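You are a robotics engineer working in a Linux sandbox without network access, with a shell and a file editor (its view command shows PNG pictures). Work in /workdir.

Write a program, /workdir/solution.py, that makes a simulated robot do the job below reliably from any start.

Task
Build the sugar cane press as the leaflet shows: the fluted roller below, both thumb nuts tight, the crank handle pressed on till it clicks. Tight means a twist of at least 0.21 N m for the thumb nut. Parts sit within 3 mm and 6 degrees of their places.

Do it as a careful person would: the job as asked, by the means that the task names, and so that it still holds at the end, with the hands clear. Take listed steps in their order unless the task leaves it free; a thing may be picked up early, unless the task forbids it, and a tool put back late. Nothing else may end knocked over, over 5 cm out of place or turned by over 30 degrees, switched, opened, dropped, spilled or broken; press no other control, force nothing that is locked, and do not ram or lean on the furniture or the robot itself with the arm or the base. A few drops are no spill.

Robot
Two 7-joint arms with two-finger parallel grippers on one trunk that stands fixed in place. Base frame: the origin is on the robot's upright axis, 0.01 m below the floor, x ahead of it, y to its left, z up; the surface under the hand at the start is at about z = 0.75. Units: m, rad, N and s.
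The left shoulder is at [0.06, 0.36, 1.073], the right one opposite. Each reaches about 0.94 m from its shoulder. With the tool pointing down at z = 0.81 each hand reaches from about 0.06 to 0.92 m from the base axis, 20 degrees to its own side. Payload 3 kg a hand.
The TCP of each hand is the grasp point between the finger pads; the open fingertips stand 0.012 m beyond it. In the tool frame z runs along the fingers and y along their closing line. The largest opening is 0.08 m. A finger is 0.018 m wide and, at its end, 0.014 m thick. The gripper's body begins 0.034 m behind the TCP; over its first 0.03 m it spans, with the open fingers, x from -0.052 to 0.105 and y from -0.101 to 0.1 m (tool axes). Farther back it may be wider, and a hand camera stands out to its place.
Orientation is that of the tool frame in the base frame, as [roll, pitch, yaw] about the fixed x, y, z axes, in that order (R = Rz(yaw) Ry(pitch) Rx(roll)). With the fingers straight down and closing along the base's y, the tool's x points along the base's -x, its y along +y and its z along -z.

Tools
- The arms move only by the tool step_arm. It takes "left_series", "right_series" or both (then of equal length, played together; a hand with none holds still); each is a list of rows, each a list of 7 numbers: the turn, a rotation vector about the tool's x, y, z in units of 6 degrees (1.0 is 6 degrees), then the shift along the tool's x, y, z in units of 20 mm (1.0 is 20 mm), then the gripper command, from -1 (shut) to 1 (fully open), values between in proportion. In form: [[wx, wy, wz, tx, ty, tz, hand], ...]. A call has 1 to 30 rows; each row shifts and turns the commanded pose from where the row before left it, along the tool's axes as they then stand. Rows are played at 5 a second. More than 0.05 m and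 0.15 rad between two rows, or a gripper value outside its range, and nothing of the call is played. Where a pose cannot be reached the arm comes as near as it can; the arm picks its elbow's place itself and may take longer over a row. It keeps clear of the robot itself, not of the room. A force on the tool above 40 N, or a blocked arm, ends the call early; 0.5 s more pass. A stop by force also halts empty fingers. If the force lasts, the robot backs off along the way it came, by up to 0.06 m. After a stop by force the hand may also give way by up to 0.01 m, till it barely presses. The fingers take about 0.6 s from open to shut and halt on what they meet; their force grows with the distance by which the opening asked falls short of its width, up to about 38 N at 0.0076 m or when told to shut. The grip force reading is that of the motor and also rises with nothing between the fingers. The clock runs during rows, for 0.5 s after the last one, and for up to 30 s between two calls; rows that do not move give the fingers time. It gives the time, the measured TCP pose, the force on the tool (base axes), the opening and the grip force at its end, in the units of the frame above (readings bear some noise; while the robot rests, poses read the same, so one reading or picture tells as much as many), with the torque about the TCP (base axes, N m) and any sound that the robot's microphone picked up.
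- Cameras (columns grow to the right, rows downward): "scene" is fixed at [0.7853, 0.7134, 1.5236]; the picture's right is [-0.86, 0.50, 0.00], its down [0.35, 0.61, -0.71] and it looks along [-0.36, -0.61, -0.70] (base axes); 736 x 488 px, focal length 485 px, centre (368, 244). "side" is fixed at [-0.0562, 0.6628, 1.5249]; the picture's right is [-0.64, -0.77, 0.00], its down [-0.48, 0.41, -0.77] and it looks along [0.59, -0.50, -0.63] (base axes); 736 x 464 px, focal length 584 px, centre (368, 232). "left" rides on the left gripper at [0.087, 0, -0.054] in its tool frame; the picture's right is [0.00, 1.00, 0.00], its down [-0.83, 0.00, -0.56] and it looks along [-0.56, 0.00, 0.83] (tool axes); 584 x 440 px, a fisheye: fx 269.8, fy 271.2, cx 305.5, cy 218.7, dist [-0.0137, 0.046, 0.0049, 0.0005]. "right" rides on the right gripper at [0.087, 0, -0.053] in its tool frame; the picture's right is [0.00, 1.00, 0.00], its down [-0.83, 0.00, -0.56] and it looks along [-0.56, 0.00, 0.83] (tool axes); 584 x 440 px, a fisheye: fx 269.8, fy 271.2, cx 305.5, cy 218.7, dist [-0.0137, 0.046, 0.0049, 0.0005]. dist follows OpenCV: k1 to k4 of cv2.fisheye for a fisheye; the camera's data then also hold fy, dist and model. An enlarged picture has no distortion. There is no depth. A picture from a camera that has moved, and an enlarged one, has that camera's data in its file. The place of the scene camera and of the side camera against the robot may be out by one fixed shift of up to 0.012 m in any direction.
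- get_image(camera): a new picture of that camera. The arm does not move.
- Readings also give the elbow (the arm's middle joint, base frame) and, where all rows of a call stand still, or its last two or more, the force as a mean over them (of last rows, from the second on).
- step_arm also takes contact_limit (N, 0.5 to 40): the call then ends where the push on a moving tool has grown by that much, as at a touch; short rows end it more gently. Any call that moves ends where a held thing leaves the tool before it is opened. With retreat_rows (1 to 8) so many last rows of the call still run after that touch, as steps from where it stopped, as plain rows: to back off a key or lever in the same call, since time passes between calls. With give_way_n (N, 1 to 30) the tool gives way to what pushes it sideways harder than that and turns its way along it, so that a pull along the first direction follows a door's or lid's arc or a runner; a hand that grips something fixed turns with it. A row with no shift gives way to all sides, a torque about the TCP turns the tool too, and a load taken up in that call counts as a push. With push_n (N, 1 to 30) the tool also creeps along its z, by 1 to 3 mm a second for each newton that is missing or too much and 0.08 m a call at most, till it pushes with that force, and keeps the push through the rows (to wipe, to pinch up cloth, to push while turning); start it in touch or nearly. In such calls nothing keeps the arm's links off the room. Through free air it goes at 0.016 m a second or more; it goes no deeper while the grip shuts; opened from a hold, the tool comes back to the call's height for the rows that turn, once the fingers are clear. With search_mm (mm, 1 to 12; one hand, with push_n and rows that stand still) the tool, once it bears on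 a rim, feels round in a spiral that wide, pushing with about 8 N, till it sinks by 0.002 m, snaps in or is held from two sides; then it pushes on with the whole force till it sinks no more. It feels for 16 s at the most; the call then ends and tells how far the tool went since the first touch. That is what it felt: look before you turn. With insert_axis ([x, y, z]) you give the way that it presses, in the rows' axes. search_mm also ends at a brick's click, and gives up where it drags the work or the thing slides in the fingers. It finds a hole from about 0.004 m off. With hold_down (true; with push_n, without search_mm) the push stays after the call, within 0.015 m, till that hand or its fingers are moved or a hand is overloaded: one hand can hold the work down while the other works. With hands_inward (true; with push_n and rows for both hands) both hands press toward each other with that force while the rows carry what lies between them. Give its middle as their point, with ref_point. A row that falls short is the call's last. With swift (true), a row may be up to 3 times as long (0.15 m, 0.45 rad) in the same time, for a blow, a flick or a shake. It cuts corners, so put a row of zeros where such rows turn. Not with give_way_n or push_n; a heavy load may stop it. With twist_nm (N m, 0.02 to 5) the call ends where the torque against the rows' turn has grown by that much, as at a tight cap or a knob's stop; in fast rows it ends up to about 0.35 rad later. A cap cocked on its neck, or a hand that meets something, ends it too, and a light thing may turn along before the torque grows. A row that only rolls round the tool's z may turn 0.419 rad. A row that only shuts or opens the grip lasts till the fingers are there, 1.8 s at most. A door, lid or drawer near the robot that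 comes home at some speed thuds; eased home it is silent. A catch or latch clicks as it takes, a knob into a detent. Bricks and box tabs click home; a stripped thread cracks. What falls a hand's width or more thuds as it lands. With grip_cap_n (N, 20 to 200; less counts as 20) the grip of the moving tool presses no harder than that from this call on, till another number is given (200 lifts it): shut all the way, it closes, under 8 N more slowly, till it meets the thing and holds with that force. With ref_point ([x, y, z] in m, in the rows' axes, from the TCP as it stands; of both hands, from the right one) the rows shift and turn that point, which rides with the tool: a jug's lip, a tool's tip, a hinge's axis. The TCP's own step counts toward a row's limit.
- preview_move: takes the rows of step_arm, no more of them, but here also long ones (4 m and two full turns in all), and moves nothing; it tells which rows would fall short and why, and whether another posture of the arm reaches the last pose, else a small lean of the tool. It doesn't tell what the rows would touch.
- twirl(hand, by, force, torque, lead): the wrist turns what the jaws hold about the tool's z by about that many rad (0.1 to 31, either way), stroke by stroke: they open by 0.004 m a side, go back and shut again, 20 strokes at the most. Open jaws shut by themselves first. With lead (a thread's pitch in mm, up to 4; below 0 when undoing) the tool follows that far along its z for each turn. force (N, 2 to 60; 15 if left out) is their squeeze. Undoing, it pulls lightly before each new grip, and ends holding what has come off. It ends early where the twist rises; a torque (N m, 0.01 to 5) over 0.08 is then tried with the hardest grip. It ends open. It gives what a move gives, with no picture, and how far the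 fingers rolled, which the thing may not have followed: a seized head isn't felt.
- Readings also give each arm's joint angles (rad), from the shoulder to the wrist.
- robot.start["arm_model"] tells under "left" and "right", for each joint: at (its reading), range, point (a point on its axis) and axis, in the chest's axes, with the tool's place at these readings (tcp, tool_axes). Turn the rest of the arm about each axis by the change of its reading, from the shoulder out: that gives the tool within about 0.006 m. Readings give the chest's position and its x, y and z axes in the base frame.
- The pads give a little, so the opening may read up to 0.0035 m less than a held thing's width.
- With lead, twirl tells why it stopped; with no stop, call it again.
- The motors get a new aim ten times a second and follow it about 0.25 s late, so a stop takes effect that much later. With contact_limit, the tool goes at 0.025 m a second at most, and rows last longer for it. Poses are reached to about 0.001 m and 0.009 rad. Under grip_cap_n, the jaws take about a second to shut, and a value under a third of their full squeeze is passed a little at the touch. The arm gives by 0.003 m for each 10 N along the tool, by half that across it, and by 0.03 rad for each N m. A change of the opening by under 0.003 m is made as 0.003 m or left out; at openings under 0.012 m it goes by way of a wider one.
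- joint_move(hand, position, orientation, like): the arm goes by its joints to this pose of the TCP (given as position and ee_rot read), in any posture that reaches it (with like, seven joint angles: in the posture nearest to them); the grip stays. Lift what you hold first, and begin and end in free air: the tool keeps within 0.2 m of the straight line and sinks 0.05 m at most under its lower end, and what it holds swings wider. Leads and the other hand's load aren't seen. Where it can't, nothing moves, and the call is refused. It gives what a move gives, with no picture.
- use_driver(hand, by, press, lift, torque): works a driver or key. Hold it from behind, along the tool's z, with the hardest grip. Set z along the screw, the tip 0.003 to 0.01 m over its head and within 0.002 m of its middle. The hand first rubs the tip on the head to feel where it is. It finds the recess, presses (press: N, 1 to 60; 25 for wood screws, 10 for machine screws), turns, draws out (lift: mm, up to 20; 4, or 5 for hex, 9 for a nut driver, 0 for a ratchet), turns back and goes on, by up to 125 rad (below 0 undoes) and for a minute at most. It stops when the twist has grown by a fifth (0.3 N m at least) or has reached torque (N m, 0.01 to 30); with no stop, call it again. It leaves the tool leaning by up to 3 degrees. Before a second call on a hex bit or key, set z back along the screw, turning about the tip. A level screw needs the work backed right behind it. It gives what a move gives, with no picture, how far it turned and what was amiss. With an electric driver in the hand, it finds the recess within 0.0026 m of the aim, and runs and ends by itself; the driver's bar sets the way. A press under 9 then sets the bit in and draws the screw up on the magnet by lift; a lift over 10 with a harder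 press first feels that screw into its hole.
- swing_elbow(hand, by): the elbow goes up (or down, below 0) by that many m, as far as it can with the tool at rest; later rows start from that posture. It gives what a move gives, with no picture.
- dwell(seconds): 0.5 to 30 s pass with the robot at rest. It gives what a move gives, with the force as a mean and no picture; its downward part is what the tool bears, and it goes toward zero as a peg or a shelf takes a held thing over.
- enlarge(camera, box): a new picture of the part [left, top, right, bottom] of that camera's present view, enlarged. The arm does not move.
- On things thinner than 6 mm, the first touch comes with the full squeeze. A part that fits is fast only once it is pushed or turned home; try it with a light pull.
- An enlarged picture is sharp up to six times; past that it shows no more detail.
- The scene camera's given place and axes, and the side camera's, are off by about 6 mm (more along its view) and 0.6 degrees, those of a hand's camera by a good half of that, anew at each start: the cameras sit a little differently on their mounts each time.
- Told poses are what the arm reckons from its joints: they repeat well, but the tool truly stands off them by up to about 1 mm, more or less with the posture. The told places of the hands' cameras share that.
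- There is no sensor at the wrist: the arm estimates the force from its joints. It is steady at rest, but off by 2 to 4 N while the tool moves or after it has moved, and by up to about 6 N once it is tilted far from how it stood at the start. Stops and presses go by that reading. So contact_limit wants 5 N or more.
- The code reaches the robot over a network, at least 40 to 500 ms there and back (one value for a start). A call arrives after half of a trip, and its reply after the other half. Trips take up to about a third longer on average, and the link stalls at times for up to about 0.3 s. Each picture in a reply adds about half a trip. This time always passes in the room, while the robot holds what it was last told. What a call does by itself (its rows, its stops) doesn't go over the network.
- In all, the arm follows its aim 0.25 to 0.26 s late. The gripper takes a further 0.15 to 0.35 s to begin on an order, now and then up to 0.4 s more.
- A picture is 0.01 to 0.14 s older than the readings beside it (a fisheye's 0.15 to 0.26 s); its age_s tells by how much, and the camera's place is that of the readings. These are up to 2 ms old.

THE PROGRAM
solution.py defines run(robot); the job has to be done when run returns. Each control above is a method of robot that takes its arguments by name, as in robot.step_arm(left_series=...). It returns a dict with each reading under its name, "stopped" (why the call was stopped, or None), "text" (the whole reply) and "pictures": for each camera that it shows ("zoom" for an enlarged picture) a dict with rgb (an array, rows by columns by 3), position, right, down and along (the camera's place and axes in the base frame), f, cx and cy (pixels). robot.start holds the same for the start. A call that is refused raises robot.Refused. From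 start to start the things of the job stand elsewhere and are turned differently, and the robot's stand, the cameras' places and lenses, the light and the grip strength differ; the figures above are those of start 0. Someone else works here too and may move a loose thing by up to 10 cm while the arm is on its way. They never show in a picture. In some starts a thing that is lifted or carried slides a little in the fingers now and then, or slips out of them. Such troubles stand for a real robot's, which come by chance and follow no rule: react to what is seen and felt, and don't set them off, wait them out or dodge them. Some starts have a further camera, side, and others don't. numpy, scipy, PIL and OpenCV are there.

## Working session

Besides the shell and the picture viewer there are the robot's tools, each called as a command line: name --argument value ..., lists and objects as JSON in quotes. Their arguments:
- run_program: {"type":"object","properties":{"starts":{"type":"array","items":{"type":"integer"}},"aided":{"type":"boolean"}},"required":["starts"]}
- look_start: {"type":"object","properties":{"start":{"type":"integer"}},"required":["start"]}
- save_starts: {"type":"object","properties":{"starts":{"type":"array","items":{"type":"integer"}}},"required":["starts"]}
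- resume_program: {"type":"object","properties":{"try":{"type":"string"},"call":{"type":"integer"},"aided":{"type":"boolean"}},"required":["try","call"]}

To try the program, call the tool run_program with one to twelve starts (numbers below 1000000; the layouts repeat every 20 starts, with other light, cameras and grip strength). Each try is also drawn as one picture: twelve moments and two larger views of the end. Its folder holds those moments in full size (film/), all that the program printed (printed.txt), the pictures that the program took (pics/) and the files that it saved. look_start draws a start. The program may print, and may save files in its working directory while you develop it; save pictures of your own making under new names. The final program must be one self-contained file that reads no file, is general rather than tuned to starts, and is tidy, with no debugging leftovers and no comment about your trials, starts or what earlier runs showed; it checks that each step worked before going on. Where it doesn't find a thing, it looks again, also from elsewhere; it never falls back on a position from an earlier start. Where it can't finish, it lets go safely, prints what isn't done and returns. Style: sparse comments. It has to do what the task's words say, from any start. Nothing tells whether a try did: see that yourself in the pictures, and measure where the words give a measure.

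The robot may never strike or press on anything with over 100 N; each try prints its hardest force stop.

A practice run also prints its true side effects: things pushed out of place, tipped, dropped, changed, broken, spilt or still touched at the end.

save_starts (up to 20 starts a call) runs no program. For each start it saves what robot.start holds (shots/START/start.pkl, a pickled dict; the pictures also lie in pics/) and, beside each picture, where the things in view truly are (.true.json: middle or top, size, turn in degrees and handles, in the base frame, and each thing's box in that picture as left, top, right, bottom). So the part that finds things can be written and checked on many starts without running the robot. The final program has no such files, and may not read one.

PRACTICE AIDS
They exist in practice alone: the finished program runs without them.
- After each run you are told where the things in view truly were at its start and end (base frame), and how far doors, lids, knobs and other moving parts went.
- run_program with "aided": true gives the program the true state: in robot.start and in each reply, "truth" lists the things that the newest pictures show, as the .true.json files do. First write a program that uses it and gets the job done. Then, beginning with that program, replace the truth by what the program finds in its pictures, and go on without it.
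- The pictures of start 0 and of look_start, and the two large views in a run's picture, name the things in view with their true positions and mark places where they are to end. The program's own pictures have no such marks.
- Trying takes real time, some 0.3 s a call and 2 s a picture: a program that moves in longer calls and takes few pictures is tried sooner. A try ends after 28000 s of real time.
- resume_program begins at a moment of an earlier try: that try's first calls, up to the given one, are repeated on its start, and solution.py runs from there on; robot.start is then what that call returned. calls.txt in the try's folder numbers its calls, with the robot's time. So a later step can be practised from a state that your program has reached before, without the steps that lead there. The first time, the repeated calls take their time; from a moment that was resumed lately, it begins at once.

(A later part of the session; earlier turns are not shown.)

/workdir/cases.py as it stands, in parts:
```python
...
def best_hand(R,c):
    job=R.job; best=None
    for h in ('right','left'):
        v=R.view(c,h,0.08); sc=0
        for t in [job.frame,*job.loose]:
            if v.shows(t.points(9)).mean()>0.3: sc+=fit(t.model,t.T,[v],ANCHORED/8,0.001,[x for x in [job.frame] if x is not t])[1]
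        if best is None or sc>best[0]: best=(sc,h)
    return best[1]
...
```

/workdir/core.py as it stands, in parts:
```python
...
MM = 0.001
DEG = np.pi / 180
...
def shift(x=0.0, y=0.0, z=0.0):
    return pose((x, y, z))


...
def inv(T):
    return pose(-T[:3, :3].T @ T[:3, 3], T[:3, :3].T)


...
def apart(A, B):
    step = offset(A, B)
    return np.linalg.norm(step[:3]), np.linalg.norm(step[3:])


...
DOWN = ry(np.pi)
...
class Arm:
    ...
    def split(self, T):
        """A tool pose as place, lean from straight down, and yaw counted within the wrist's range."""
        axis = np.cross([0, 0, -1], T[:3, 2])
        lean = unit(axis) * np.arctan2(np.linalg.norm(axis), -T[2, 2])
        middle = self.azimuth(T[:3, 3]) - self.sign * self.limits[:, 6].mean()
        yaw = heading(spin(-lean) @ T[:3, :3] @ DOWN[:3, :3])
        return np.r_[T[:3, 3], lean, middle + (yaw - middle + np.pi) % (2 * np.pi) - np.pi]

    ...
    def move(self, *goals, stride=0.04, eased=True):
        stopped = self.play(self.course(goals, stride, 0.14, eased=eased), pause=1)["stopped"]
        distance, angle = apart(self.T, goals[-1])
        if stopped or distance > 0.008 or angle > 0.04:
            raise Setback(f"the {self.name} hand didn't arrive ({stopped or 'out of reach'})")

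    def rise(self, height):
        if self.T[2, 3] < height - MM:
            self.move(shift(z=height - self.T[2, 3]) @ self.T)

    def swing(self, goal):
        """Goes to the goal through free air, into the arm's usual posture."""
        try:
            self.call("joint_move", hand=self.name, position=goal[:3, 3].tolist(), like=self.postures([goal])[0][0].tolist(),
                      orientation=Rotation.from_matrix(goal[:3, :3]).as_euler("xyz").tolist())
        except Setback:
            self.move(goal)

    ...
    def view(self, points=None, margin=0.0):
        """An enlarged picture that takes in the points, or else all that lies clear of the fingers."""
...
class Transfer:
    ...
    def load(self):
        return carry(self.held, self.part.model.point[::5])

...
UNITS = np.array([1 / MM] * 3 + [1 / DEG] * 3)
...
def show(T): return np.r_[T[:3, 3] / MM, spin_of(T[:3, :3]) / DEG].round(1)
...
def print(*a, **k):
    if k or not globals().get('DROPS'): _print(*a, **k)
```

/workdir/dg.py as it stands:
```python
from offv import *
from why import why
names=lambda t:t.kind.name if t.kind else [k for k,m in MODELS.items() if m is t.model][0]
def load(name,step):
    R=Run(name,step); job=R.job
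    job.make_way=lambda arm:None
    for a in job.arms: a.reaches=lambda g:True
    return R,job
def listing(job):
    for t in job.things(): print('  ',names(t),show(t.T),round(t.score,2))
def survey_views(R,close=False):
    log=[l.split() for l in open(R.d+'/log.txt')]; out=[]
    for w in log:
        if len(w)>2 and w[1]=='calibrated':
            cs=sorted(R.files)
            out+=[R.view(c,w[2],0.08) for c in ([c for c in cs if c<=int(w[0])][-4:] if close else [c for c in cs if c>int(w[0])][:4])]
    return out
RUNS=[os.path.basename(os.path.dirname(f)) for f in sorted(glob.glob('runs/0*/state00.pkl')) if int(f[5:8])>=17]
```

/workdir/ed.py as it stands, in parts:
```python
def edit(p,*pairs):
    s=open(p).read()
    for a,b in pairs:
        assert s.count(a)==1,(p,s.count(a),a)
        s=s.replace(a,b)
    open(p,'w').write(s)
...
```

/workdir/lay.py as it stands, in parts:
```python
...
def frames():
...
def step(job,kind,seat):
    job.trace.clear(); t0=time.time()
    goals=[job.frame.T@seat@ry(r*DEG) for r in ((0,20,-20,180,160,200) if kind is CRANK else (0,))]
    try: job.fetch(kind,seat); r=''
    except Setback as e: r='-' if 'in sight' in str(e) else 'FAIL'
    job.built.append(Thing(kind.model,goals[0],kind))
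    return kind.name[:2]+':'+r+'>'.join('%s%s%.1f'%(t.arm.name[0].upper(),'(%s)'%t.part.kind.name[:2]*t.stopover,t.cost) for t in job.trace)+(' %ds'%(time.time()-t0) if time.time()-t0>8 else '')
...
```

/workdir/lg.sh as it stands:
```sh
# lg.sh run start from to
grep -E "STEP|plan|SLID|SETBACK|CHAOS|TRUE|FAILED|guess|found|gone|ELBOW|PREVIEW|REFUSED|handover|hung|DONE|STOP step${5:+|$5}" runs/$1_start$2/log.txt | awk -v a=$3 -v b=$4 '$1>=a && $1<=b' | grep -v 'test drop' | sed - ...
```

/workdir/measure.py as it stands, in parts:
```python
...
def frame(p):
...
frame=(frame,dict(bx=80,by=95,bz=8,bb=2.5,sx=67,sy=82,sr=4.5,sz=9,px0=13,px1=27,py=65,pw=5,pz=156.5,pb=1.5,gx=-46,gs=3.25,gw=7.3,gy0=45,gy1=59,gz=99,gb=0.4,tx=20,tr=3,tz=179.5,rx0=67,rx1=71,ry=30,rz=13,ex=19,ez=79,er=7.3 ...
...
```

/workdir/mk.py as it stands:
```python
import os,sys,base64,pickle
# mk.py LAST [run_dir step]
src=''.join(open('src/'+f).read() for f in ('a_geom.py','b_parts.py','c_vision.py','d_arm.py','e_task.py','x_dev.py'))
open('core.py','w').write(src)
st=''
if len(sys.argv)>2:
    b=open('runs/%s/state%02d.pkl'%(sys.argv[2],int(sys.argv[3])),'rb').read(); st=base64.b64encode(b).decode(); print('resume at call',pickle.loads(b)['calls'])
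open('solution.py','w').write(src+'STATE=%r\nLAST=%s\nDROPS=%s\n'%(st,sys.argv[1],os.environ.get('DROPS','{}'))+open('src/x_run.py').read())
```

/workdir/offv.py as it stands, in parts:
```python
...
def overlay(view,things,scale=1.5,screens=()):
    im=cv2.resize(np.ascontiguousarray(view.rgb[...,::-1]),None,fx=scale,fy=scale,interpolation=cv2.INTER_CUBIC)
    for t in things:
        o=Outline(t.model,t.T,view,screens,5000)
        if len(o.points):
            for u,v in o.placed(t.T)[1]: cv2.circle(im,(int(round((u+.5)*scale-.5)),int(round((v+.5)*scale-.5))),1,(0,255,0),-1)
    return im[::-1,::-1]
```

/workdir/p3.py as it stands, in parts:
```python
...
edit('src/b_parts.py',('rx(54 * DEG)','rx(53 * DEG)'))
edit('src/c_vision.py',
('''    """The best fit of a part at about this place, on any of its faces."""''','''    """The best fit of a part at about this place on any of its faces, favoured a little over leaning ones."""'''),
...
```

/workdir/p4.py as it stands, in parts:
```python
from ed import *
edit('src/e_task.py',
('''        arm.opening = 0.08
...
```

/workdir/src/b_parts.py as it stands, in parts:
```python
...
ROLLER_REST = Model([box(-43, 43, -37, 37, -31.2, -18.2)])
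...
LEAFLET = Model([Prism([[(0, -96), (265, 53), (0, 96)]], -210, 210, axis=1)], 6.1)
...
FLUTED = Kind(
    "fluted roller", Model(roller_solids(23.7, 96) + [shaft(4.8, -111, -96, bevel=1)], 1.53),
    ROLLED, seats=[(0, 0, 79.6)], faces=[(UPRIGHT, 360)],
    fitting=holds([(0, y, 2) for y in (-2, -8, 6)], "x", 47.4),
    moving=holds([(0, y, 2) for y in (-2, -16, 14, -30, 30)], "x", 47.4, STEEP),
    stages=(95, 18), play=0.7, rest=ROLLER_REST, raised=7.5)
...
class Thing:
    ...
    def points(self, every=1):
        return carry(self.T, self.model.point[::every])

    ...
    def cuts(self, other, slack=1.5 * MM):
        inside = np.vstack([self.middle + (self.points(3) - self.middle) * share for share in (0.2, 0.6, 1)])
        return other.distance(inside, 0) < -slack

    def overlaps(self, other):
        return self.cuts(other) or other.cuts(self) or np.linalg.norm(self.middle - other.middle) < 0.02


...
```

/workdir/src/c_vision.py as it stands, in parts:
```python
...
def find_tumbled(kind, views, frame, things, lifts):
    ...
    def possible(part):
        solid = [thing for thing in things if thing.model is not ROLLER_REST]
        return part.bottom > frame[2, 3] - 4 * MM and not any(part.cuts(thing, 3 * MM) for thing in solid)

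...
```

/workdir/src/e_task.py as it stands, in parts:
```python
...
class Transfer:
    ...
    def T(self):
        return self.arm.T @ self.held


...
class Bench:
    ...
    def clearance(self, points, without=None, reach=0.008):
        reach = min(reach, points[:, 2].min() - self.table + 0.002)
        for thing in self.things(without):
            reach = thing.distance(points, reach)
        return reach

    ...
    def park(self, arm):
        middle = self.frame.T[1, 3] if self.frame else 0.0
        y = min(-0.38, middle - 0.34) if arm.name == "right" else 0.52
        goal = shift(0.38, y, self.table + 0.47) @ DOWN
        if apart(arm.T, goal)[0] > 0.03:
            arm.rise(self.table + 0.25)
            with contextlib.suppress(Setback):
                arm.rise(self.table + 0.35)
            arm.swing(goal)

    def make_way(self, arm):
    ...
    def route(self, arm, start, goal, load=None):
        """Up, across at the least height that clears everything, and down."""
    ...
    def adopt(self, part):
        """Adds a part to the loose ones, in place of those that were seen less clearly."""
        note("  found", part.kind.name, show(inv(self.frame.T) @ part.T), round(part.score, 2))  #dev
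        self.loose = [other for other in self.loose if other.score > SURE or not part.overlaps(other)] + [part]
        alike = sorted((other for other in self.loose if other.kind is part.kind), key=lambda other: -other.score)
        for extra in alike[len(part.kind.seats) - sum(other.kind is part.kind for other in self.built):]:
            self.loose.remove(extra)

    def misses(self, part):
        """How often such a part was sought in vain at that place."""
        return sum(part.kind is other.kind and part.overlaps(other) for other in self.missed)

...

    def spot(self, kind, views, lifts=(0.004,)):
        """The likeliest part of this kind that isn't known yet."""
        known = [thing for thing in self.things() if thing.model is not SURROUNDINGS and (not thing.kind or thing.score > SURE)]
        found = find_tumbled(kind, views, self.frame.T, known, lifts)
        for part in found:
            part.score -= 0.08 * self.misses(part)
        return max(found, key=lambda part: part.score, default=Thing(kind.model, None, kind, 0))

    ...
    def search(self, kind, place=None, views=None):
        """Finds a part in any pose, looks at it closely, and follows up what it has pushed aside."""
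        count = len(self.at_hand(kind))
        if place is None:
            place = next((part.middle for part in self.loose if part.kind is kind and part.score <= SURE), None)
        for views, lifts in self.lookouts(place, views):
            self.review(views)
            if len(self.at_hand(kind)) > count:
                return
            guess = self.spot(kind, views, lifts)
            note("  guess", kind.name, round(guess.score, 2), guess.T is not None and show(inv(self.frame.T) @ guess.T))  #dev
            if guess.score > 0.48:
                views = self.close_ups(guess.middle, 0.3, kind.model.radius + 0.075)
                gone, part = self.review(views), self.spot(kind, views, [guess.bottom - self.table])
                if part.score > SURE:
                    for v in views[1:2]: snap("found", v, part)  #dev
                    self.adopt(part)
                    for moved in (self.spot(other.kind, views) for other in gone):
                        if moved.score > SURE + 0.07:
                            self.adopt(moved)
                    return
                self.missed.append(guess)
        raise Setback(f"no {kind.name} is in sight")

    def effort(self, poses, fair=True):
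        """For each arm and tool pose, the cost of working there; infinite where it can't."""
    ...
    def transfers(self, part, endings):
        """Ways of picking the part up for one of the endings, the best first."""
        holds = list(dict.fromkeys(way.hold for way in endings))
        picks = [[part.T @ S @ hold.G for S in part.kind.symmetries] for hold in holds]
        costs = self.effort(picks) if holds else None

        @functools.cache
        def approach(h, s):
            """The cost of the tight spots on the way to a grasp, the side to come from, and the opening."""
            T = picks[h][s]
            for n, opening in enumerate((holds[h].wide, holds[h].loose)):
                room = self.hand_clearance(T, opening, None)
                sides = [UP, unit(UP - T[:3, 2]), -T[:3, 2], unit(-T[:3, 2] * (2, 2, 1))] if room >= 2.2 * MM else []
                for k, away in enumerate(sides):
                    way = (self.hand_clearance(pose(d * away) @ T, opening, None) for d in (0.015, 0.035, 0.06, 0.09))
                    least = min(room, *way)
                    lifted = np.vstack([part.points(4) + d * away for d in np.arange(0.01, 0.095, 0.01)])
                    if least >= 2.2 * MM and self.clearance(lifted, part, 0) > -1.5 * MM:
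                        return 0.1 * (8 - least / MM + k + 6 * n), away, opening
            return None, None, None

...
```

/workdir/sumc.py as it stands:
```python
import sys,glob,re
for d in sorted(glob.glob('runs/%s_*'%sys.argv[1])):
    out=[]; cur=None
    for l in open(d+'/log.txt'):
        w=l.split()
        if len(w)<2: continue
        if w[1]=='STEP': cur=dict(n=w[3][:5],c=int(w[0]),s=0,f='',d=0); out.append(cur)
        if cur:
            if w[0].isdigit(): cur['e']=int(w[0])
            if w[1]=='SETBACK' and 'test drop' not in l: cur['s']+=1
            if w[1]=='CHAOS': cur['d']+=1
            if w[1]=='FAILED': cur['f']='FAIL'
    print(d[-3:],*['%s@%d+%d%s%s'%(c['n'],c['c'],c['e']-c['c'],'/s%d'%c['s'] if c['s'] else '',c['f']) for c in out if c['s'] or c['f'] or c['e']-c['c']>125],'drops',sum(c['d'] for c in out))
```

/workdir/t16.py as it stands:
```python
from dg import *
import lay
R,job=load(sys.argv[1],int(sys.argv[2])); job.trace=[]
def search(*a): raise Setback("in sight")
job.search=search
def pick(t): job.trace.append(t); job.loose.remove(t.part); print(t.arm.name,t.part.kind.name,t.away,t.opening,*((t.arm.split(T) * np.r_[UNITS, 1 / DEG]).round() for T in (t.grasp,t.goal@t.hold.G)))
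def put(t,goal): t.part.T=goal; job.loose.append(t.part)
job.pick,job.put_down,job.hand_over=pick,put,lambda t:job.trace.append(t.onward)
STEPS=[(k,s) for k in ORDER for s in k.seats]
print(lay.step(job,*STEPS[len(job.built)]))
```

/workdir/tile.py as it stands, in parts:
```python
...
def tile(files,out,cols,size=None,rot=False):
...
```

run_program --starts '[177]' --aided true

```text
start 177: the program ran to its end; ended at 56 s after 24 calls; force stops 0; side effects: none; picture: runs/034_start177/film.png
truly, at the start (base frame, m): juice pan middle [0.426, 0.341, 0.749], turned 106.0 degrees; fluted roller middle [0.441, -0.432, 0.766], turned -175.0 degrees; smooth roller middle [0.52, -0.398, 0.766], turned -172.0 degrees; tall block middle [0.672, -0.055, 0.761], turned -146.0 degrees; short block middle [0.558, -0.261, 0.746], turned 29.0 degrees; tall block middle [0.61, 0.085, 0.761], turned 128.0 degrees; short block middle [0.562, 0.019, 0.746], turned -86.0 degrees; top bridge middle [0.38, 0.055, 0.748], turned 94.0 degrees; feed plate middle [0.553, 0.259, 0.791], turned -68.0 degrees; thumb nut middle [0.628, -0.284, 0.745], turned -154.0 degrees; thumb nut middle [0.364, -0.065, 0.745], turned -104.0 degrees; crank handle middle [0.325, -0.352, 0.747], turned 10.0 degrees; plate rest middle [0.553, 0.259, 0.747], turned -68.0 degrees; roller rest middle [0.479, -0.407, 0.741], turned -79.0 degrees; cane press leaflet middle [0.822, -0.075, 0.867], turned -92.0 degrees
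truly, at the end (base frame, m): juice pan middle [0.426, 0.341, 0.749], turned 106.0 degrees; fluted roller middle [0.441, -0.432, 0.766], turned -175.0 degrees; smooth roller middle [0.52, -0.398, 0.766], turned -172.0 degrees; tall block middle [0.672, -0.055, 0.761], turned -146.0 degrees; short block middle [0.558, -0.261, 0.746], turned 29.0 degrees; tall block middle [0.61, 0.085, 0.761], turned 128.0 degrees; short block middle [0.562, 0.019, 0.746], turned -86.0 degrees; top bridge middle [0.38, 0.055, 0.748], turned 94.0 degrees; feed plate middle [0.553, 0.259, 0.791], turned -68.0 degrees; thumb nut middle [0.628, -0.284, 0.745], turned -154.0 degrees; thumb nut middle [0.364, -0.065, 0.745], turned -104.0 degrees; crank handle middle [0.325, -0.352, 0.747], turned 10.0 degrees; roller rest middle [0.479, -0.407, 0.741], turned -79.0 degrees
24 [ 0.36 -0.15  0.98] [ 0.    1.1   0.   -0.01  0.25  0.1 ] []
24 [ 0.4  -0.32  0.9 ] [ 0.6   0.8  -1.    0.3  -0.18  0.1 ] []
24 [ 0.4  -0.32  0.99] [  0.2    0.   -19.     0.2   -0.23  -0.42] ['left hand out of reach, approached as far as the arm can: row 4 (row 4: the arm would meet the other arm; short by 0.011 m and 0.0 rad)']
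24 [ 0.4  -0.32  1.09] [   0.     -0.1  -118.9     0.2    -0.23   -0.42] ['left hand out of reach, approached as far as the arm can: row 1 (row 1: the arm would meet the other arm; short by 0.011 m and 0.0 rad)']
R [ 0.38 -0.46  1.33] [-0.05 -0.33  1.38] [-0.27 -0.61 -0.02  1.98 -0.01  1.77 -0.29]
24 [ 0.36 -0.15  0.98] [-0.7  -0.3  -0.1   0.14  0.19 -0.02] []
24 [ 0.4  -0.32  0.9 ] [-0.1  -0.3  -0.4   0.14  0.19 -0.02] []
24 [ 0.4  -0.32  0.99] [ 0.2  -0.1   0.3  -0.14 -0.19  0.1 ] []
24 [ 0.4  -0.32  1.09] [-0.2   0.9   0.5   0.01 -0.25  0.1 ] []
R [ 0.25 -0.58  1.21] [-0.06 -0.22  1.34] [-0.85 -0.85 -0.01  2.46 -0.01  1.54 -0.86]
24 [ 0.36 -0.15  0.98] [-1.2  -0.2  -0.8   0.07  0.35 -0.02] []
24 [ 0.4  -0.32  0.9 ] [ 0.7   0.4  -0.5   0.04  0.14 -0.02] []
24 [ 0.4  -0.32  0.99] [ 0.    0.1   1.1   0.04  0.14 -0.02] []
24 [ 0.4  -0.32  1.09] [-0.4   0.2  -0.2  -0.02 -0.45 -0.02] []
R [ 0.3  -0.56  1.3 ] [-0.05 -0.27  1.37] [-0.72 -0.71  0.01  2.13  0.01  1.72 -0.71]
24 [ 0.36 -0.15  0.98] [-0.3  -0.6   0.6  -0.13  0.51 -0.02] []
24 [ 0.4  -0.32  0.9 ] [ 0.3   0.6  -0.1   0.03 -0.3  -0.02] []
24 [ 0.4  -0.32  0.99] [ 0.2   0.   -0.2   0.03 -0.3  -0.02] []
24 [ 0.4  -0.32  1.09] [ 0.9   0.    0.   -0.06  0.22 -0.02] []
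```

```bash
cd /workdir && bash lg.sh 032 161 470 640 "gripped|sighted"; cat m2.py offv.py; python3 - <<'E'
import lay,numpy as np
from core import *
for s,(F,L,_) in sorted(lay.frames().items()): print(s,show(F)[[0,1,5]],end='; ')
E
```

```text
 476 gone short block 0.55
 476 guess smooth roller 0.53 [ 176.6 -137.1 23.3 -36.9 5.1 164.9]
 485 found smooth roller [ 175.6 -138.3 22.8 -13.1 0.6 168.8] 0.61
 485 SETBACK the smooth roller can't be taken as it seems to lie
 485 FAILED 4 the smooth roller can't be taken as it seems to lie
 485 STEP 5 short block 1216.1 2102
 485 plan left cost 0.10 width 0.022 [428. -23. 757. 3. 6. 0. -30.] [ 528. -153. 891. 1. 7. 0. -5.]
 490 sighted 0.87 [ 1.26 -0.41 0.58 -0.01 -0.01 0.13]
 492 sighted 0.9 [-0.38 0.13 0.31 -0.02 -0. -0.01]
 496 gripped [ 0.03 0.56 -0.19 0.29 -0.04 0.1 ] width 21.6 36.9
 498 CHAOS 7 28 [-152.6 219.2 14.7 -0. -0.2 -24.5]
 503 TRUE short block (-134, 54, 11) [-1. 23.] 25 tilt 0
 503 TRUE short block (-136, 205, 11) [-1. 23.] -115 tilt 0
 509 gone short block 0.54
 509 guess short block 0.72 [-135. 203.5 -0.6 -0. -0. 155.4]
 518 found short block [-250.5 85. 26.6 -119.3 -124.6 34. ] 0.83
 518 plan left stop cost 5.89 width 0.038 [ 271. -112. 759. -9. -53. -0. -174.] [ 402. 54. 751. 2. 18. 0. -185.]
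 521 sighted 0.13 [ 6.44 -3.1 -0.14 -0. -0. -10.95]
 521 SETBACK the short block isn't where it was seen
 531 plan left cost 0.34 width 0.022 [ 394. -153. 758. -7. -2. -0. -70.] [ 528. -153. 891. -1. -7. -0. -5.]
 534 sighted 0.75 [-0.09 1. 0.73 0.02 -0.04 -0.17]
 536 sighted 0.8 [-0.07 0.32 -0.02 -0. 0. -0.04]
 539 gripped [-0.51 -0.9 35.07 -0.05 0.09 0.19] width 38.2 0.4
 541 SETBACK the short block isn't where it was seen
 551 gone thumb nut 0.53
 551 guess short block 0.8 [-135.7 203.8 -1.1 -0. 0. 155.2]
 560 found short block [-135.1 204.1 -1. -0. 0. 155.4] 0.81
 560 plan left cost 0.14 width 0.022 [ 405. -3. 757. 3. 6. 0. -209.] [ 528. -153. 891. -1. -7. -0. -5.]
 563 sighted 0.85 [ 0.34 0.62 1.21 -0. -0. -0.02]
 565 sighted 0.89 [ 0.11 0.17 0.03 0. -0. 0.02]
 569 gripped [-0.15 -0.18 0.27 -0.01 -0.2 -0.23] width 21.6 36.7
 587 STEP 6 short block 1479.6 2442
 602 guess short block 0.65 [-133.7 53.3 0.5 -0. -0. 114.8]
 611 found short block [-133.9 54.1 -0.8 0. 0. 115. ] 0.64
 611 plan left cost 0.33 width 0.022 [ 393. -152. 757. -7. -2. -0. -70.] [ 517. -282. 891. -1. -7. -0. -5.]
 617 sighted 0.84 [ 0.11 0.18 1.17 -0. 0. -0.02]
 619 sighted 0.89 [ 0.07 0.17 0. -0. 0. 0.04]
 622 gripped [ 0.37 -0.29 14.75 -0.02 0.08 0.02] width 37.9 0.0
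 624 SETBACK the short block isn't where it was seen
 634 gone thumb nut 0.54
 634 guess short block 0.64 [-133. 52. -0.5 -0. -0. 114.7]
from dg import *
ims=[]
for a in sys.argv[2:]:
    s,c=a.split('@'); R=Run(sys.argv[1]+'_start'+s); k=[x for x in sorted(R.files) if x>=int(c)][0]
    f=glob.glob(R.d+'/s%04d_*.jpg'%k)
    im=cv2.imread(f[0]) if f else cv2.imread(R.files[k])[::-1,::-1]
    sc=400/max(im.shape[:2]); im=cv2.resize(im,None,fx=sc,fy=sc,interpolation=cv2.INTER_AREA)
    cv2.putText(im,'%s@%d'%(s,k),(4,16),0,0.55,(255,255,0),2); ims.append(im)
tile(ims,'pics/m2.png',4)
import pickle,sys,time,glob,os,re,json,types
from core import *
import core
from tile import tile
class Run:
    def __init__(s,name,step=0):
        s.d='runs/'+name
        s.job=restore(types.SimpleNamespace(start={}),pickle.load(open(s.d+'/state%02d.pkl'%step,'rb')))
        calls=[int(l.split()[0]) for l in open(s.d+'/calls.txt') if 'enlarge' in l]
        files=sorted(glob.glob(s.d+'/pics/*_zoom.png'),key=lambda f:int(os.path.basename(f).split('_')[0]))
        s.files=dict(zip(calls[::-1],files[::-1]))
    def view(s,call,hand,width):
        f=s.files[call]; p=json.load(open(f[:-3]+'json')); p['rgb']=cv2.imread(f)[...,::-1]
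        arm=s.job.arms[hand=='left']
        v=View(p,arm.mount,None); v.tool=v.told@inv(arm.camera); v.hand=hand_screen(v.tool,width); v.rgb=p['rgb']; v.arm=arm
        return v
def overlay(view,things,scale=1.5,screens=()):
    im=cv2.resize(np.ascontiguousarray(view.rgb[...,::-1]),None,fx=scale,fy=scale,interpolation=cv2.INTER_CUBIC)
    for t in things:
        o=Outline(t.model,t.T,view,screens,5000)
        if len(o.points):
            for u,v in o.placed(t.T)[1]: cv2.circle(im,(int(round((u+.5)*scale-.5)),int(round((v+.5)*scale-.5))),1,(0,255,0),-1)
    return im[::-1,::-1]
0 [514.5   5.8   4.5]; 1 [ 521.9 -215.9   -5.1]; 2 [ 488.  -100.1    4.5]; 3 [ 529.7 -226.2   -4.3]; 4 [ 491.9 -130.7    0.6]; 5 [498.3 -50.   -3. ]; 6 [ 470.1 -103.4   -2.4]; 7 [ 522.6 -126.4    3.6]; 8 [ 589.3 -111.1    2.5]; 9 [ 648.9 -225.6    3.3]; 10 [568.5 -84.1   4.5]; 11 [ 518.7 -160.8    4.4]; 12 [482.1 -92.5   2.5]; 13 [512.  -96.   -6.5]; 14 [ 581.  -210.8   -6.6]; 15 [ 462.4 -171.8   -3.3]; 16 [ 723.7 -164.5    1.8]; 17 [ 503.1 -115.8   -6.3]; 18 [ 507.2 -191.4    3.9]; 19 [ 481.6 -127.7    0.8]; 
```

```bash
cd /workdir && python3 sumc.py 032; grep -h -A12 "CHAOS" runs/032_start*/log.txt | grep -E "TRUE (fluted|smooth)" | awk '{$1="";print}' | head -60
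```

```text
161 flute@142+85/s4FAIL smoot@379+106/s4FAIL short@485+102/s2 short@587+541/s5FAIL top@1128+105/s4FAIL drops 7
163 flute@109+85/s4FAIL tall@250+102/s1 crank@868+94/s4FAIL drops 12
165 top@517+110/s1 feed@788+105/s1 crank@893+35/s4FAIL drops 12
167 juice@54+79/s1 flute@133+425/s4FAIL top@872+525/s4FAIL drops 8
169 flute@109+86/s1 short@386+86/s1 crank@853+156/s2 drops 12
171 drops 12
173 smoot@342+89/s1 short@431+90/s1 feed@829+94/s1 drops 12
175 smoot@283+102/s1 drops 12
177 juice@53+93/s1 thumb@656+86/s5FAIL crank@819+37/s5FAIL drops 10
179 flute@112+173/s3 tall@347+188/s2 thumb@907+139/s4FAIL feed@1046+91/s1 drops 12
 TRUE fluted roller (172, -155, 23) [-5. 52.] -11 tilt 90
 TRUE smooth roller (15, 19, 31) [-2. 65.] -51 tilt 90
 TRUE fluted roller (37, -23, 58) [ 6. 110.] -15 tilt 78
 TRUE smooth roller (123, -127, 24) [-7. 54.] -96 tilt 90
 TRUE fluted roller (-51, -233, 31) [ 7. 55.] -144 tilt 90
 TRUE smooth roller (56, -208, 32) [ 1. 61.] 181 tilt 90
 TRUE fluted roller (193, -145, 24) [ 0. 47.] 15 tilt 90
 TRUE fluted roller (-6, -250, 23) [-9. 58.] -8 tilt 90
 TRUE smooth roller (127, -138, 24) [ 1. 49.] -159 tilt 90
 TRUE fluted roller (72, -120, 24) [-2. 50.] -101 tilt 90
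 TRUE smooth roller (112, -165, 23) [-7. 53.] -177 tilt 90
 TRUE fluted roller (-5, -136, 25) [-8. 58.] -80 tilt 90
 TRUE smooth roller (-104, 386, 24) [-6. 53.] 161 tilt 90
 TRUE fluted roller (97, -176, 23) [-10. 56.] -175 tilt 90
 TRUE smooth roller (99, -133, 24) [-9. 56.] 113 tilt 90
 TRUE fluted roller (-28, -198, 25) [-6. 55.] 9 tilt 90
 TRUE fluted roller (150, -152, 24) [-8. 54.] 173 tilt 90
 TRUE smooth roller (-65, 168, 23) [-1. 47.] -180 tilt 90
```

```bash
cd /workdir && bash lg.sh 032 167 133 330 | head -40; grep enlarge runs/032_start167/calls.txt | awk '$1>140 && $1<230{printf "%s ",$1}'; cat t12.py; cat t13.py
```

```text
 133 STEP 1 fluted roller 293.5 374
 133 plan right cost 0.57 width 0.0474 [ 506. -402. 773. 0. 0. 0. 90.] [ 523. -134. 821. 0. 0. 0. 94.]
 141 ELBOW right [0.222, -0.528, 1.3021]
 144 CHAOS 19 31 [110.1 -78.7 135.6 -0.5 -0.2 -2.3]
 149 TRUE fluted roller (193, -145, 24) [ 0. 47.] 15 tilt 90
 155 guess fluted roller 0.05 [ 9.5 -5.4 60.4 -6.4 -23.3 -94.2]
 164 guess fluted roller 0.33 [141.8 56.6 99.4 -0.7 7.9 1.6]
 176 guess fluted roller 0.36 [ 179.7 -212.7 46.2 -15.3 19.2 -169. ]
 189 guess fluted roller 0.14 [ 42.2 16.2 56.1 15.6 41.5 -171.2]
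 202 guess fluted roller 0.32 [ 35.5 -7.3 36.4 47.6 15.5 171.3]
 215 guess fluted roller 0.28 [391.9 380. 25.9 5.7 -14.9 6.3]
 228 guess fluted roller 0.28 [ 49.9 -79.3 52.5 -18.3 7.3 177.2]
 241 guess fluted roller 0.23 [-261.6 277.5 27.6 26.2 -12.1 175.3]
 255 guess fluted roller 0.11 [ -54.4 -260.7 70.8 -0.8 -11.9 175.8]
 268 guess fluted roller 0.25 [ 69.6 287.5 67.4 16.3 31.8 164.4]
 281 guess fluted roller 0.37 [ 35.5 -10.3 33.5 -32.1 -8.6 -176.9]
 294 guess fluted roller 0.13 [355.5 358.7 35.6 16.3 23.4 -83. ]
 307 guess fluted roller 0.15 [-244.1 -106.9 23.4 -34.8 -2.5 172.3]
 320 guess fluted roller 0.18 [-30.1 -3.6 57.2 11.3 17.1 76.5]
 320 SETBACK no fluted roller is in sight
148 152 155 158 161 164 167 170 173 176 180 183 186 189 193 196 199 202 206 209 212 215 219 222 225 228 from cases import *
C=pickle.load(open(sys.argv[1],'rb'))
for c in C[int(sys.argv[2])::2]:
    R,job,kind,V=open_case(c); t=time.time()
    gone=job.review(V); things=[x for x in job.things() if x.model is not SURROUNDINGS and (not x.kind or x.score>SURE)]
    F=sorted(find_tumbled(kind,V,job.frame.T,things,[0.004]),key=lambda p:-p.score)
    err=lambda p:min((np.linalg.norm(carry(inv(job.frame.T),p.middle)/MM-q),t) for q,t in c['true'])
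    f=lambda p:'%.2f(e%d t%d/%d)'%(p.score,err(p)[0],np.arccos(p.T[2,2])/DEG,err(p)[1])
    vis=max(min(v.sees(carry(job.frame.T,q*MM)[None],[job.frame])[0] for v in V) for q,_ in c['true'])
    print(c['run'][9:],c['call'],kind.name[:5],'%.0fs'%(time.time()-t),'' if vis else 'hidden',*[f(p) for p in F[:1]],'|',*[f(p) for p in F[1:] if (err(p)[0]<6)!=(err(F[0])[0]<6)][:1],"gone",*["%s%.2f"%(p.kind.name[:3],p.score) for p in gone],flush=True)
from cases import *
for name,step,cs in (('031_start148',9,(344,347,350)),('031_start148',9,(335,338,341)),('031_start140',9,(551,554,557)),('031_start140',9,(542,545,548)),('031_start140',9,(560,562)),('031_start140',8,(379,382,385)),('031_start140',8,(388,391,394)),('031_start140',8,(465,468,471))):
    R,job=load(name,step); job.loose=[p for p in job.loose if p.kind is not NUT]
    cs=[min(R.files,key=lambda x:abs(x-c)) for c in cs]
    V=[R.view(c,best_hand(R,cs[0]),0.08) for c in cs]; t=time.time()
    things=[x for x in job.things() if x.model is not SURROUNDINGS]
    F=sorted(find_tumbled(NUT,V,job.frame.T,things,[0.002]),key=lambda p:-p.score)
    print(name,cs,round(time.time()-t),*[(float(round(p.score,2)),(carry(inv(job.frame.T),p.middle)/MM).round().tolist(),round(np.arccos(p.T[2,2])/DEG)) for p in F[:3]])
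```

```bash
cd /workdir && cat > t19.py <<'E'
from cases import *
R,job=load('032_start167',1); job.loose=[p for p in job.loose if p.kind is not FLUTED]
print(show(inv(job.frame.T)@job.fixed[1].T))
ims=[]
for cs in ((148,152,155),(167,170,173,176)):
    V=[R.view(c,best_hand(R,cs[0]),0.08) for c in cs]
    for v in V: ims.append(overlay(v,[job.fixed[1]],0.7))
tile(ims,'pics/m2.png',4)
E
python3 t19.py
```

```text
[277.  110.    0.    0.    0.    1.2]
```

View /workdir/pics/m2.png

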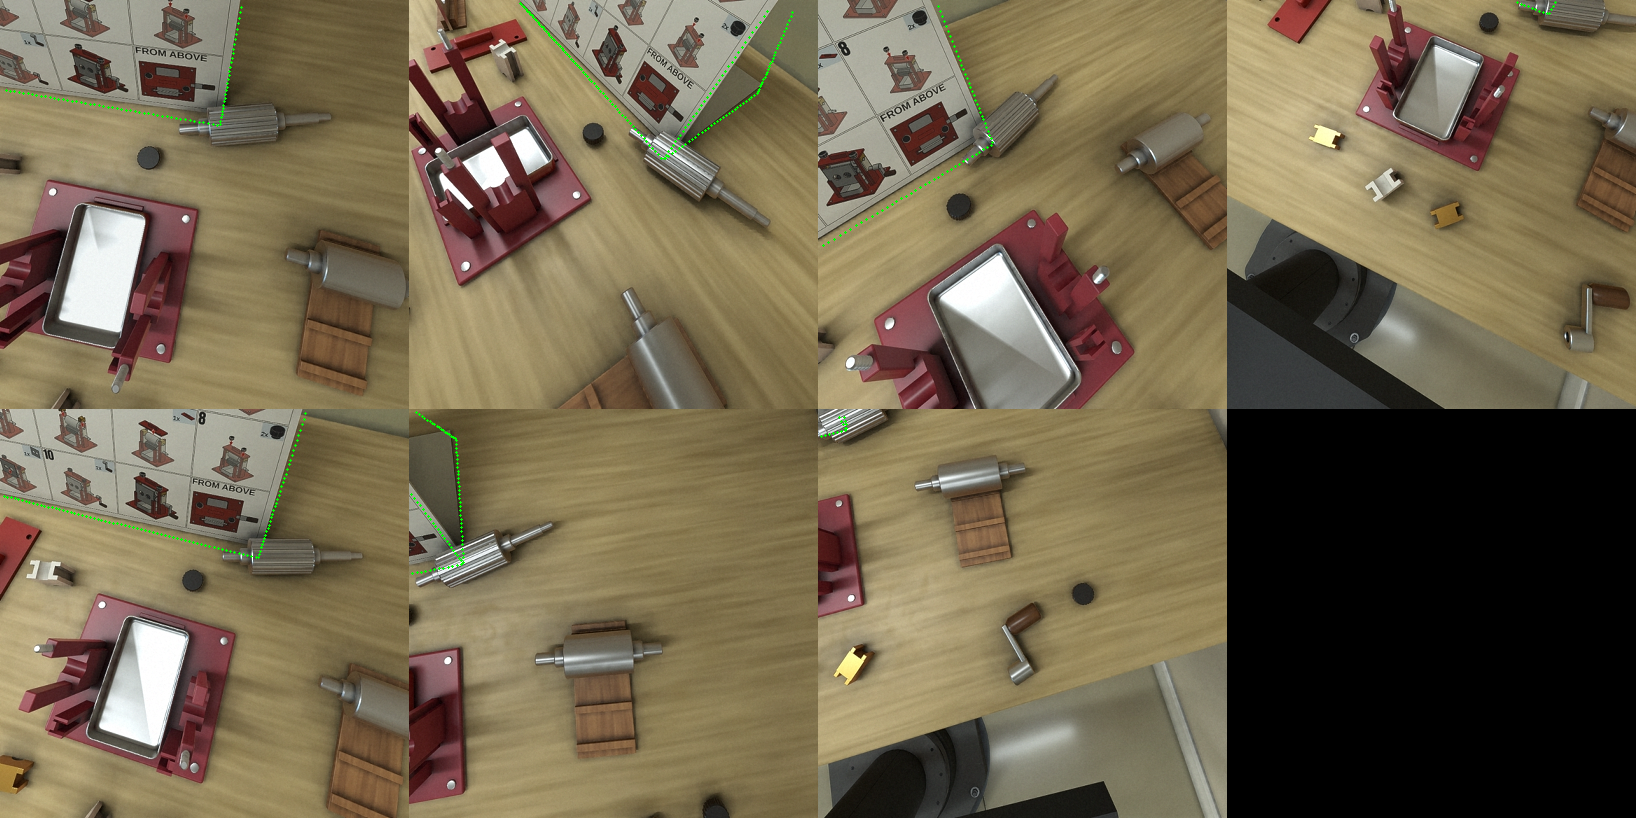

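```bash
cd /workdir && python3 - <<'E'
from ed import *
edit('src/c_vision.py',("""        solid = [thing for thing in things if thing.model is not ROLLER_REST]
        return part.bottom > frame[2, 3] - 4 * MM and not any(part.cuts(thing, 3 * MM) for thing in solid)""",
"""        cuts = (part.cuts(thing, 0.012 if thing.model in (LEAFLET, ROLLER_REST) else 0.003) for thing in things)
        return part.bottom > frame[2, 3] - 4 * MM and not any(cuts)"""))
edit('src/e_task.py',("""        y = min(-0.38, middle - 0.34) if arm.name == "right" else 0.52
        goal = shift(0.38, y, self.table + 0.47) @ DOWN
        if apart(arm.T, goal)[0] > 0.03:
            arm.rise(self.table + 0.25)
            with contextlib.suppress(Setback):
                arm.rise(self.table + 0.35)
            arm.swing(goal)""","""        y = np.clip(middle - 0.42, -0.56, -0.4) if arm.name == "right" else 0.56
        goal = shift(0.35, y, self.table + 0.56) @ DOWN
        if apart(arm.T, goal)[0] > 0.03:
            with contextlib.suppress(Setback):
                arm.rise(self.table + 0.35)
            if arm.T[2, 3] < self.table + 0.25:
                arm.move(*self.route(arm, arm.T, goal))
            else:
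                arm.swing(goal)"""),
("""            arm.rise(self.table + 0.25)
            arm.opening = 0.08
            if not lost:""","""            with contextlib.suppress(Setback):
                arm.rise(self.table + 0.25)
                arm.opening = 0.08
            if not lost:"""),
("""    def spot(self, kind, views, lifts=(0.004,)):""","""    def spot(self, kind, views, lifts=(0.004,), guess=None):"""),
("""            part.score -= 0.08 * self.misses(part)
""","""            part.score -= 0.08 * self.misses(part) + 0.12 * bool(guess and not part.overlaps(guess))
"""),
("self.spot(kind, views, [guess.bottom - self.table])","self.spot(kind, views, [guess.bottom - self.table], guess)"))
E
python3 mk.py 12; cat > t19.py <<'E'
from cases import *
R,job=load('032_start167',1); job.loose=[p for p in job.loose if p.kind is not FLUTED]
for cs in ((148,152,155),(167,170,173,176)):
    V=[R.view(c,best_hand(R,cs[0]),0.08) for c in cs]
    p=job.spot(FLUTED,V); print(p.score,show(inv(job.frame.T)@p.T))
job.adopt(p); why(job,p)
import lay
job.trace=[]
def pick(t): job.trace.append(t); job.loose.remove(t.part); print(t.arm.name,t.part.kind.name,t.away,t.opening,*((t.arm.split(T) * np.r_[UNITS, 1 / DEG]).round() for T in (t.grasp,t.goal@t.hold.G)))
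def put(t,goal): t.part.T=goal; job.loose.append(t.part)
job.pick,job.put_down=pick,put
print(lay.step(job,FLUTED,FLUTED.seats[0]))
E
python3 t19.py; python3 t16.py 032_start163 1002
```

```text
0.7548612877686246 [ 187.5 -126.6   25.7    5.2  -27.9   15.5]
0.7173978378887106 [ 189.3 -126.4   21.8   -1.3   21.3   16. ]
  any 6.2 table [0.1, inf] 0.0474 [11.0, 10.0, 0.0, 109.0] [0.0, -30.0, 2.0]
  any 5.7 table [0.3, inf] 0.0474 [45.0, 21.0, 0.0, -73.0] [0.0, -16.0, 2.0]
  any 5.7 table [0.2, inf] 0.0474 [28.0, 16.0, 0.0, 108.0] [0.0, -8.0, 2.0]
  any 5.7 table [0.2, inf] 0.0474 [28.0, 16.0, 0.0, -72.0] [0.0, -8.0, 2.0]
  ok  6.2 table [0.1, inf] 0.0474 [11.0, 10.0, 0.0, 109.0] [0.0, -30.0, 2.0]
  ok  5.7 table [0.3, inf] 0.0474 [45.0, 21.0, 0.0, -73.0] [0.0, -16.0, 2.0]
  ok  5.7 table [0.2, inf] 0.0474 [28.0, 16.0, 0.0, 108.0] [0.0, -8.0, 2.0]
  ok  5.7 table [0.2, inf] 0.0474 [28.0, 16.0, 0.0, -72.0] [0.0, -8.0, 2.0]
  ok  5.6 table [0.2, inf] 0.0474 [22.0, 14.0, 0.0, 108.0] [0.0, -16.0, 2.0]
  ok  5.6 table [0.2, inf] 0.0474 [22.0, 14.0, 0.0, -72.0] [0.0, -16.0, 2.0]
  ok  5.6 table [0.3, inf] 0.0474 [36.0, 18.0, 0.0, -72.0] [0.0, -8.0, 2.0]
  ok  5.5 LEAFL [0.1, inf] 0.0474 [4.0, -8.0, 0.0, 110.0] [0.0, -30.0, 2.0]
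right thumb nut [0. 0. 1.] 0.043800000000000006 [ 656. -142.  760.    5.   17.    0.  -18.] [358. 248. 760. -18.  -1.  -0.  94.]
fl:FAILR(th)2.4 21s
right crank handle [0. 0. 1.] 0.04 [ 456. -436.  760.    1.    1.    0. -109.] [422. 142. 760.  -0.  -0.  -0.  -4.]
right crank handle [0. 0. 1.] 0.04 [469. 189. 758.   0.   0.   0. 176.] [ 569. -375.  826.    0.   -0.    0.   86.]
cr:R(cr)3.1>R0.4 10s
```

```bash
cd /workdir && python3 - <<'E'
from ed import *
edit('src/e_task.py',("""        costs = self.effort(picks) if holds else None
""","""        costs, sunk = self.effort(picks) if holds else None, self.clearance(part.points(4), part, 0)
"""),("self.clearance(lifted, part, 0) > -1.5 * MM","self.clearance(lifted, part, 0) > min(sunk, -1.5 * MM)"))
E
python3 mk.py 12; python3 t19.py | tail -3; (python3 lay.py 1 3 5 7 9 11 13 15 17 19 > l1.txt &  python3 lay.py 0 2 4 6 8 10 12 14 16 18 > l0.txt; wait); cat l0.txt l1.txt | grep -E "FAIL|>"
```

```text
right fluted roller [0. 0. 1.] 0.0634 [ 725. -255.  763.   16.   -4.    0.  110.] [ 754. -405.  765.   11.   -5.    0.   64.]
right fluted roller [0. 0. 1.] 0.0634 [ 758. -398.  765.    0.   -0.    0.   64.] [ 523. -134.  821.    0.    0.    0.   94.]
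fl:R(fl)2.9>R0.2
2 ju:R0.8 fl:R0.5 ta:L0.4 ta:L(ta)2.3>R0.3 sm:R0.1 sh:R0.4 sh:L0.6 to:R0.3 th:R0.8 th:R0.8 fe:R0.7 cr:L0.5
4 ju:R0.7 fl:R0.6 ta:L(ta)2.5>L0.3 13s ta:L(ta)2.6>R0.3 8s sm:R0.2 sh:L0.4 sh:L0.6 to:R0.3 th:R0.6 th:R0.8 fe:R0.7 cr:R0.8
6 ju:R0.8 fl:L0.2 ta:L0.4 ta:L0.3 sm:L0.3 sh:R0.4 sh:R0.6 to:L0.3 th:R0.5 th:R0.8 fe:L0.7 cr:L(cr)2.9>R0.4 10s
8 ju:L0.7 fl:R0.3 ta:L0.3 ta:R0.3 sm:R0.0 sh:L0.4 sh:L0.8 to:R0.5 th:R0.8 th:R(th)3.2>R0.4 9s fe:L0.7 cr:R0.8
16 ju:R0.8 fl:R0.2 ta:R0.3 ta:R(ta)3.4>R0.3 8s sm:R0.4 sh:R0.5 sh:R0.5 to:L(to)2.9>R0.3 th:R0.6 th:R0.8 fe:R0.7 cr:R0.5
5 ju:L0.9 fl:L0.2 ta:R0.4 ta:R0.3 sm:L0.1 sh:R0.4 sh:R(sh)2.9>R0.4 11s to:L0.7 th:R0.6 th:R0.8 fe:L0.7 cr:L0.7
11 ju:R0.9 fl:R0.7 ta:L0.3 ta:L0.4 sm:R0.2 sh:L0.4 sh:L(sh)2.5>L0.4 11s to:R0.3 th:R0.8 th:R0.8 fe:R0.7 cr:R0.8
13 ju:R0.7 fl:R0.6 ta:L0.5 ta:R0.3 sm:R0.1 sh:L0.5 sh:R(sh)2.5>R0.4 10s to:R0.3 th:R0.4 th:R0.8 fe:L0.7 cr:R0.9
19 ju:R0.8 fl:R0.9 ta:L0.4 ta:R0.3 sm:R0.3 sh:R0.5 sh:L0.8 to:R(to)2.3>R0.3 th:R0.6 th:R1.2 fe:R0.7 cr:R1.0
```

```bash
cd /workdir && cp -r src src_v5 && python3 mk.py 12
```

```text
(no output)
```

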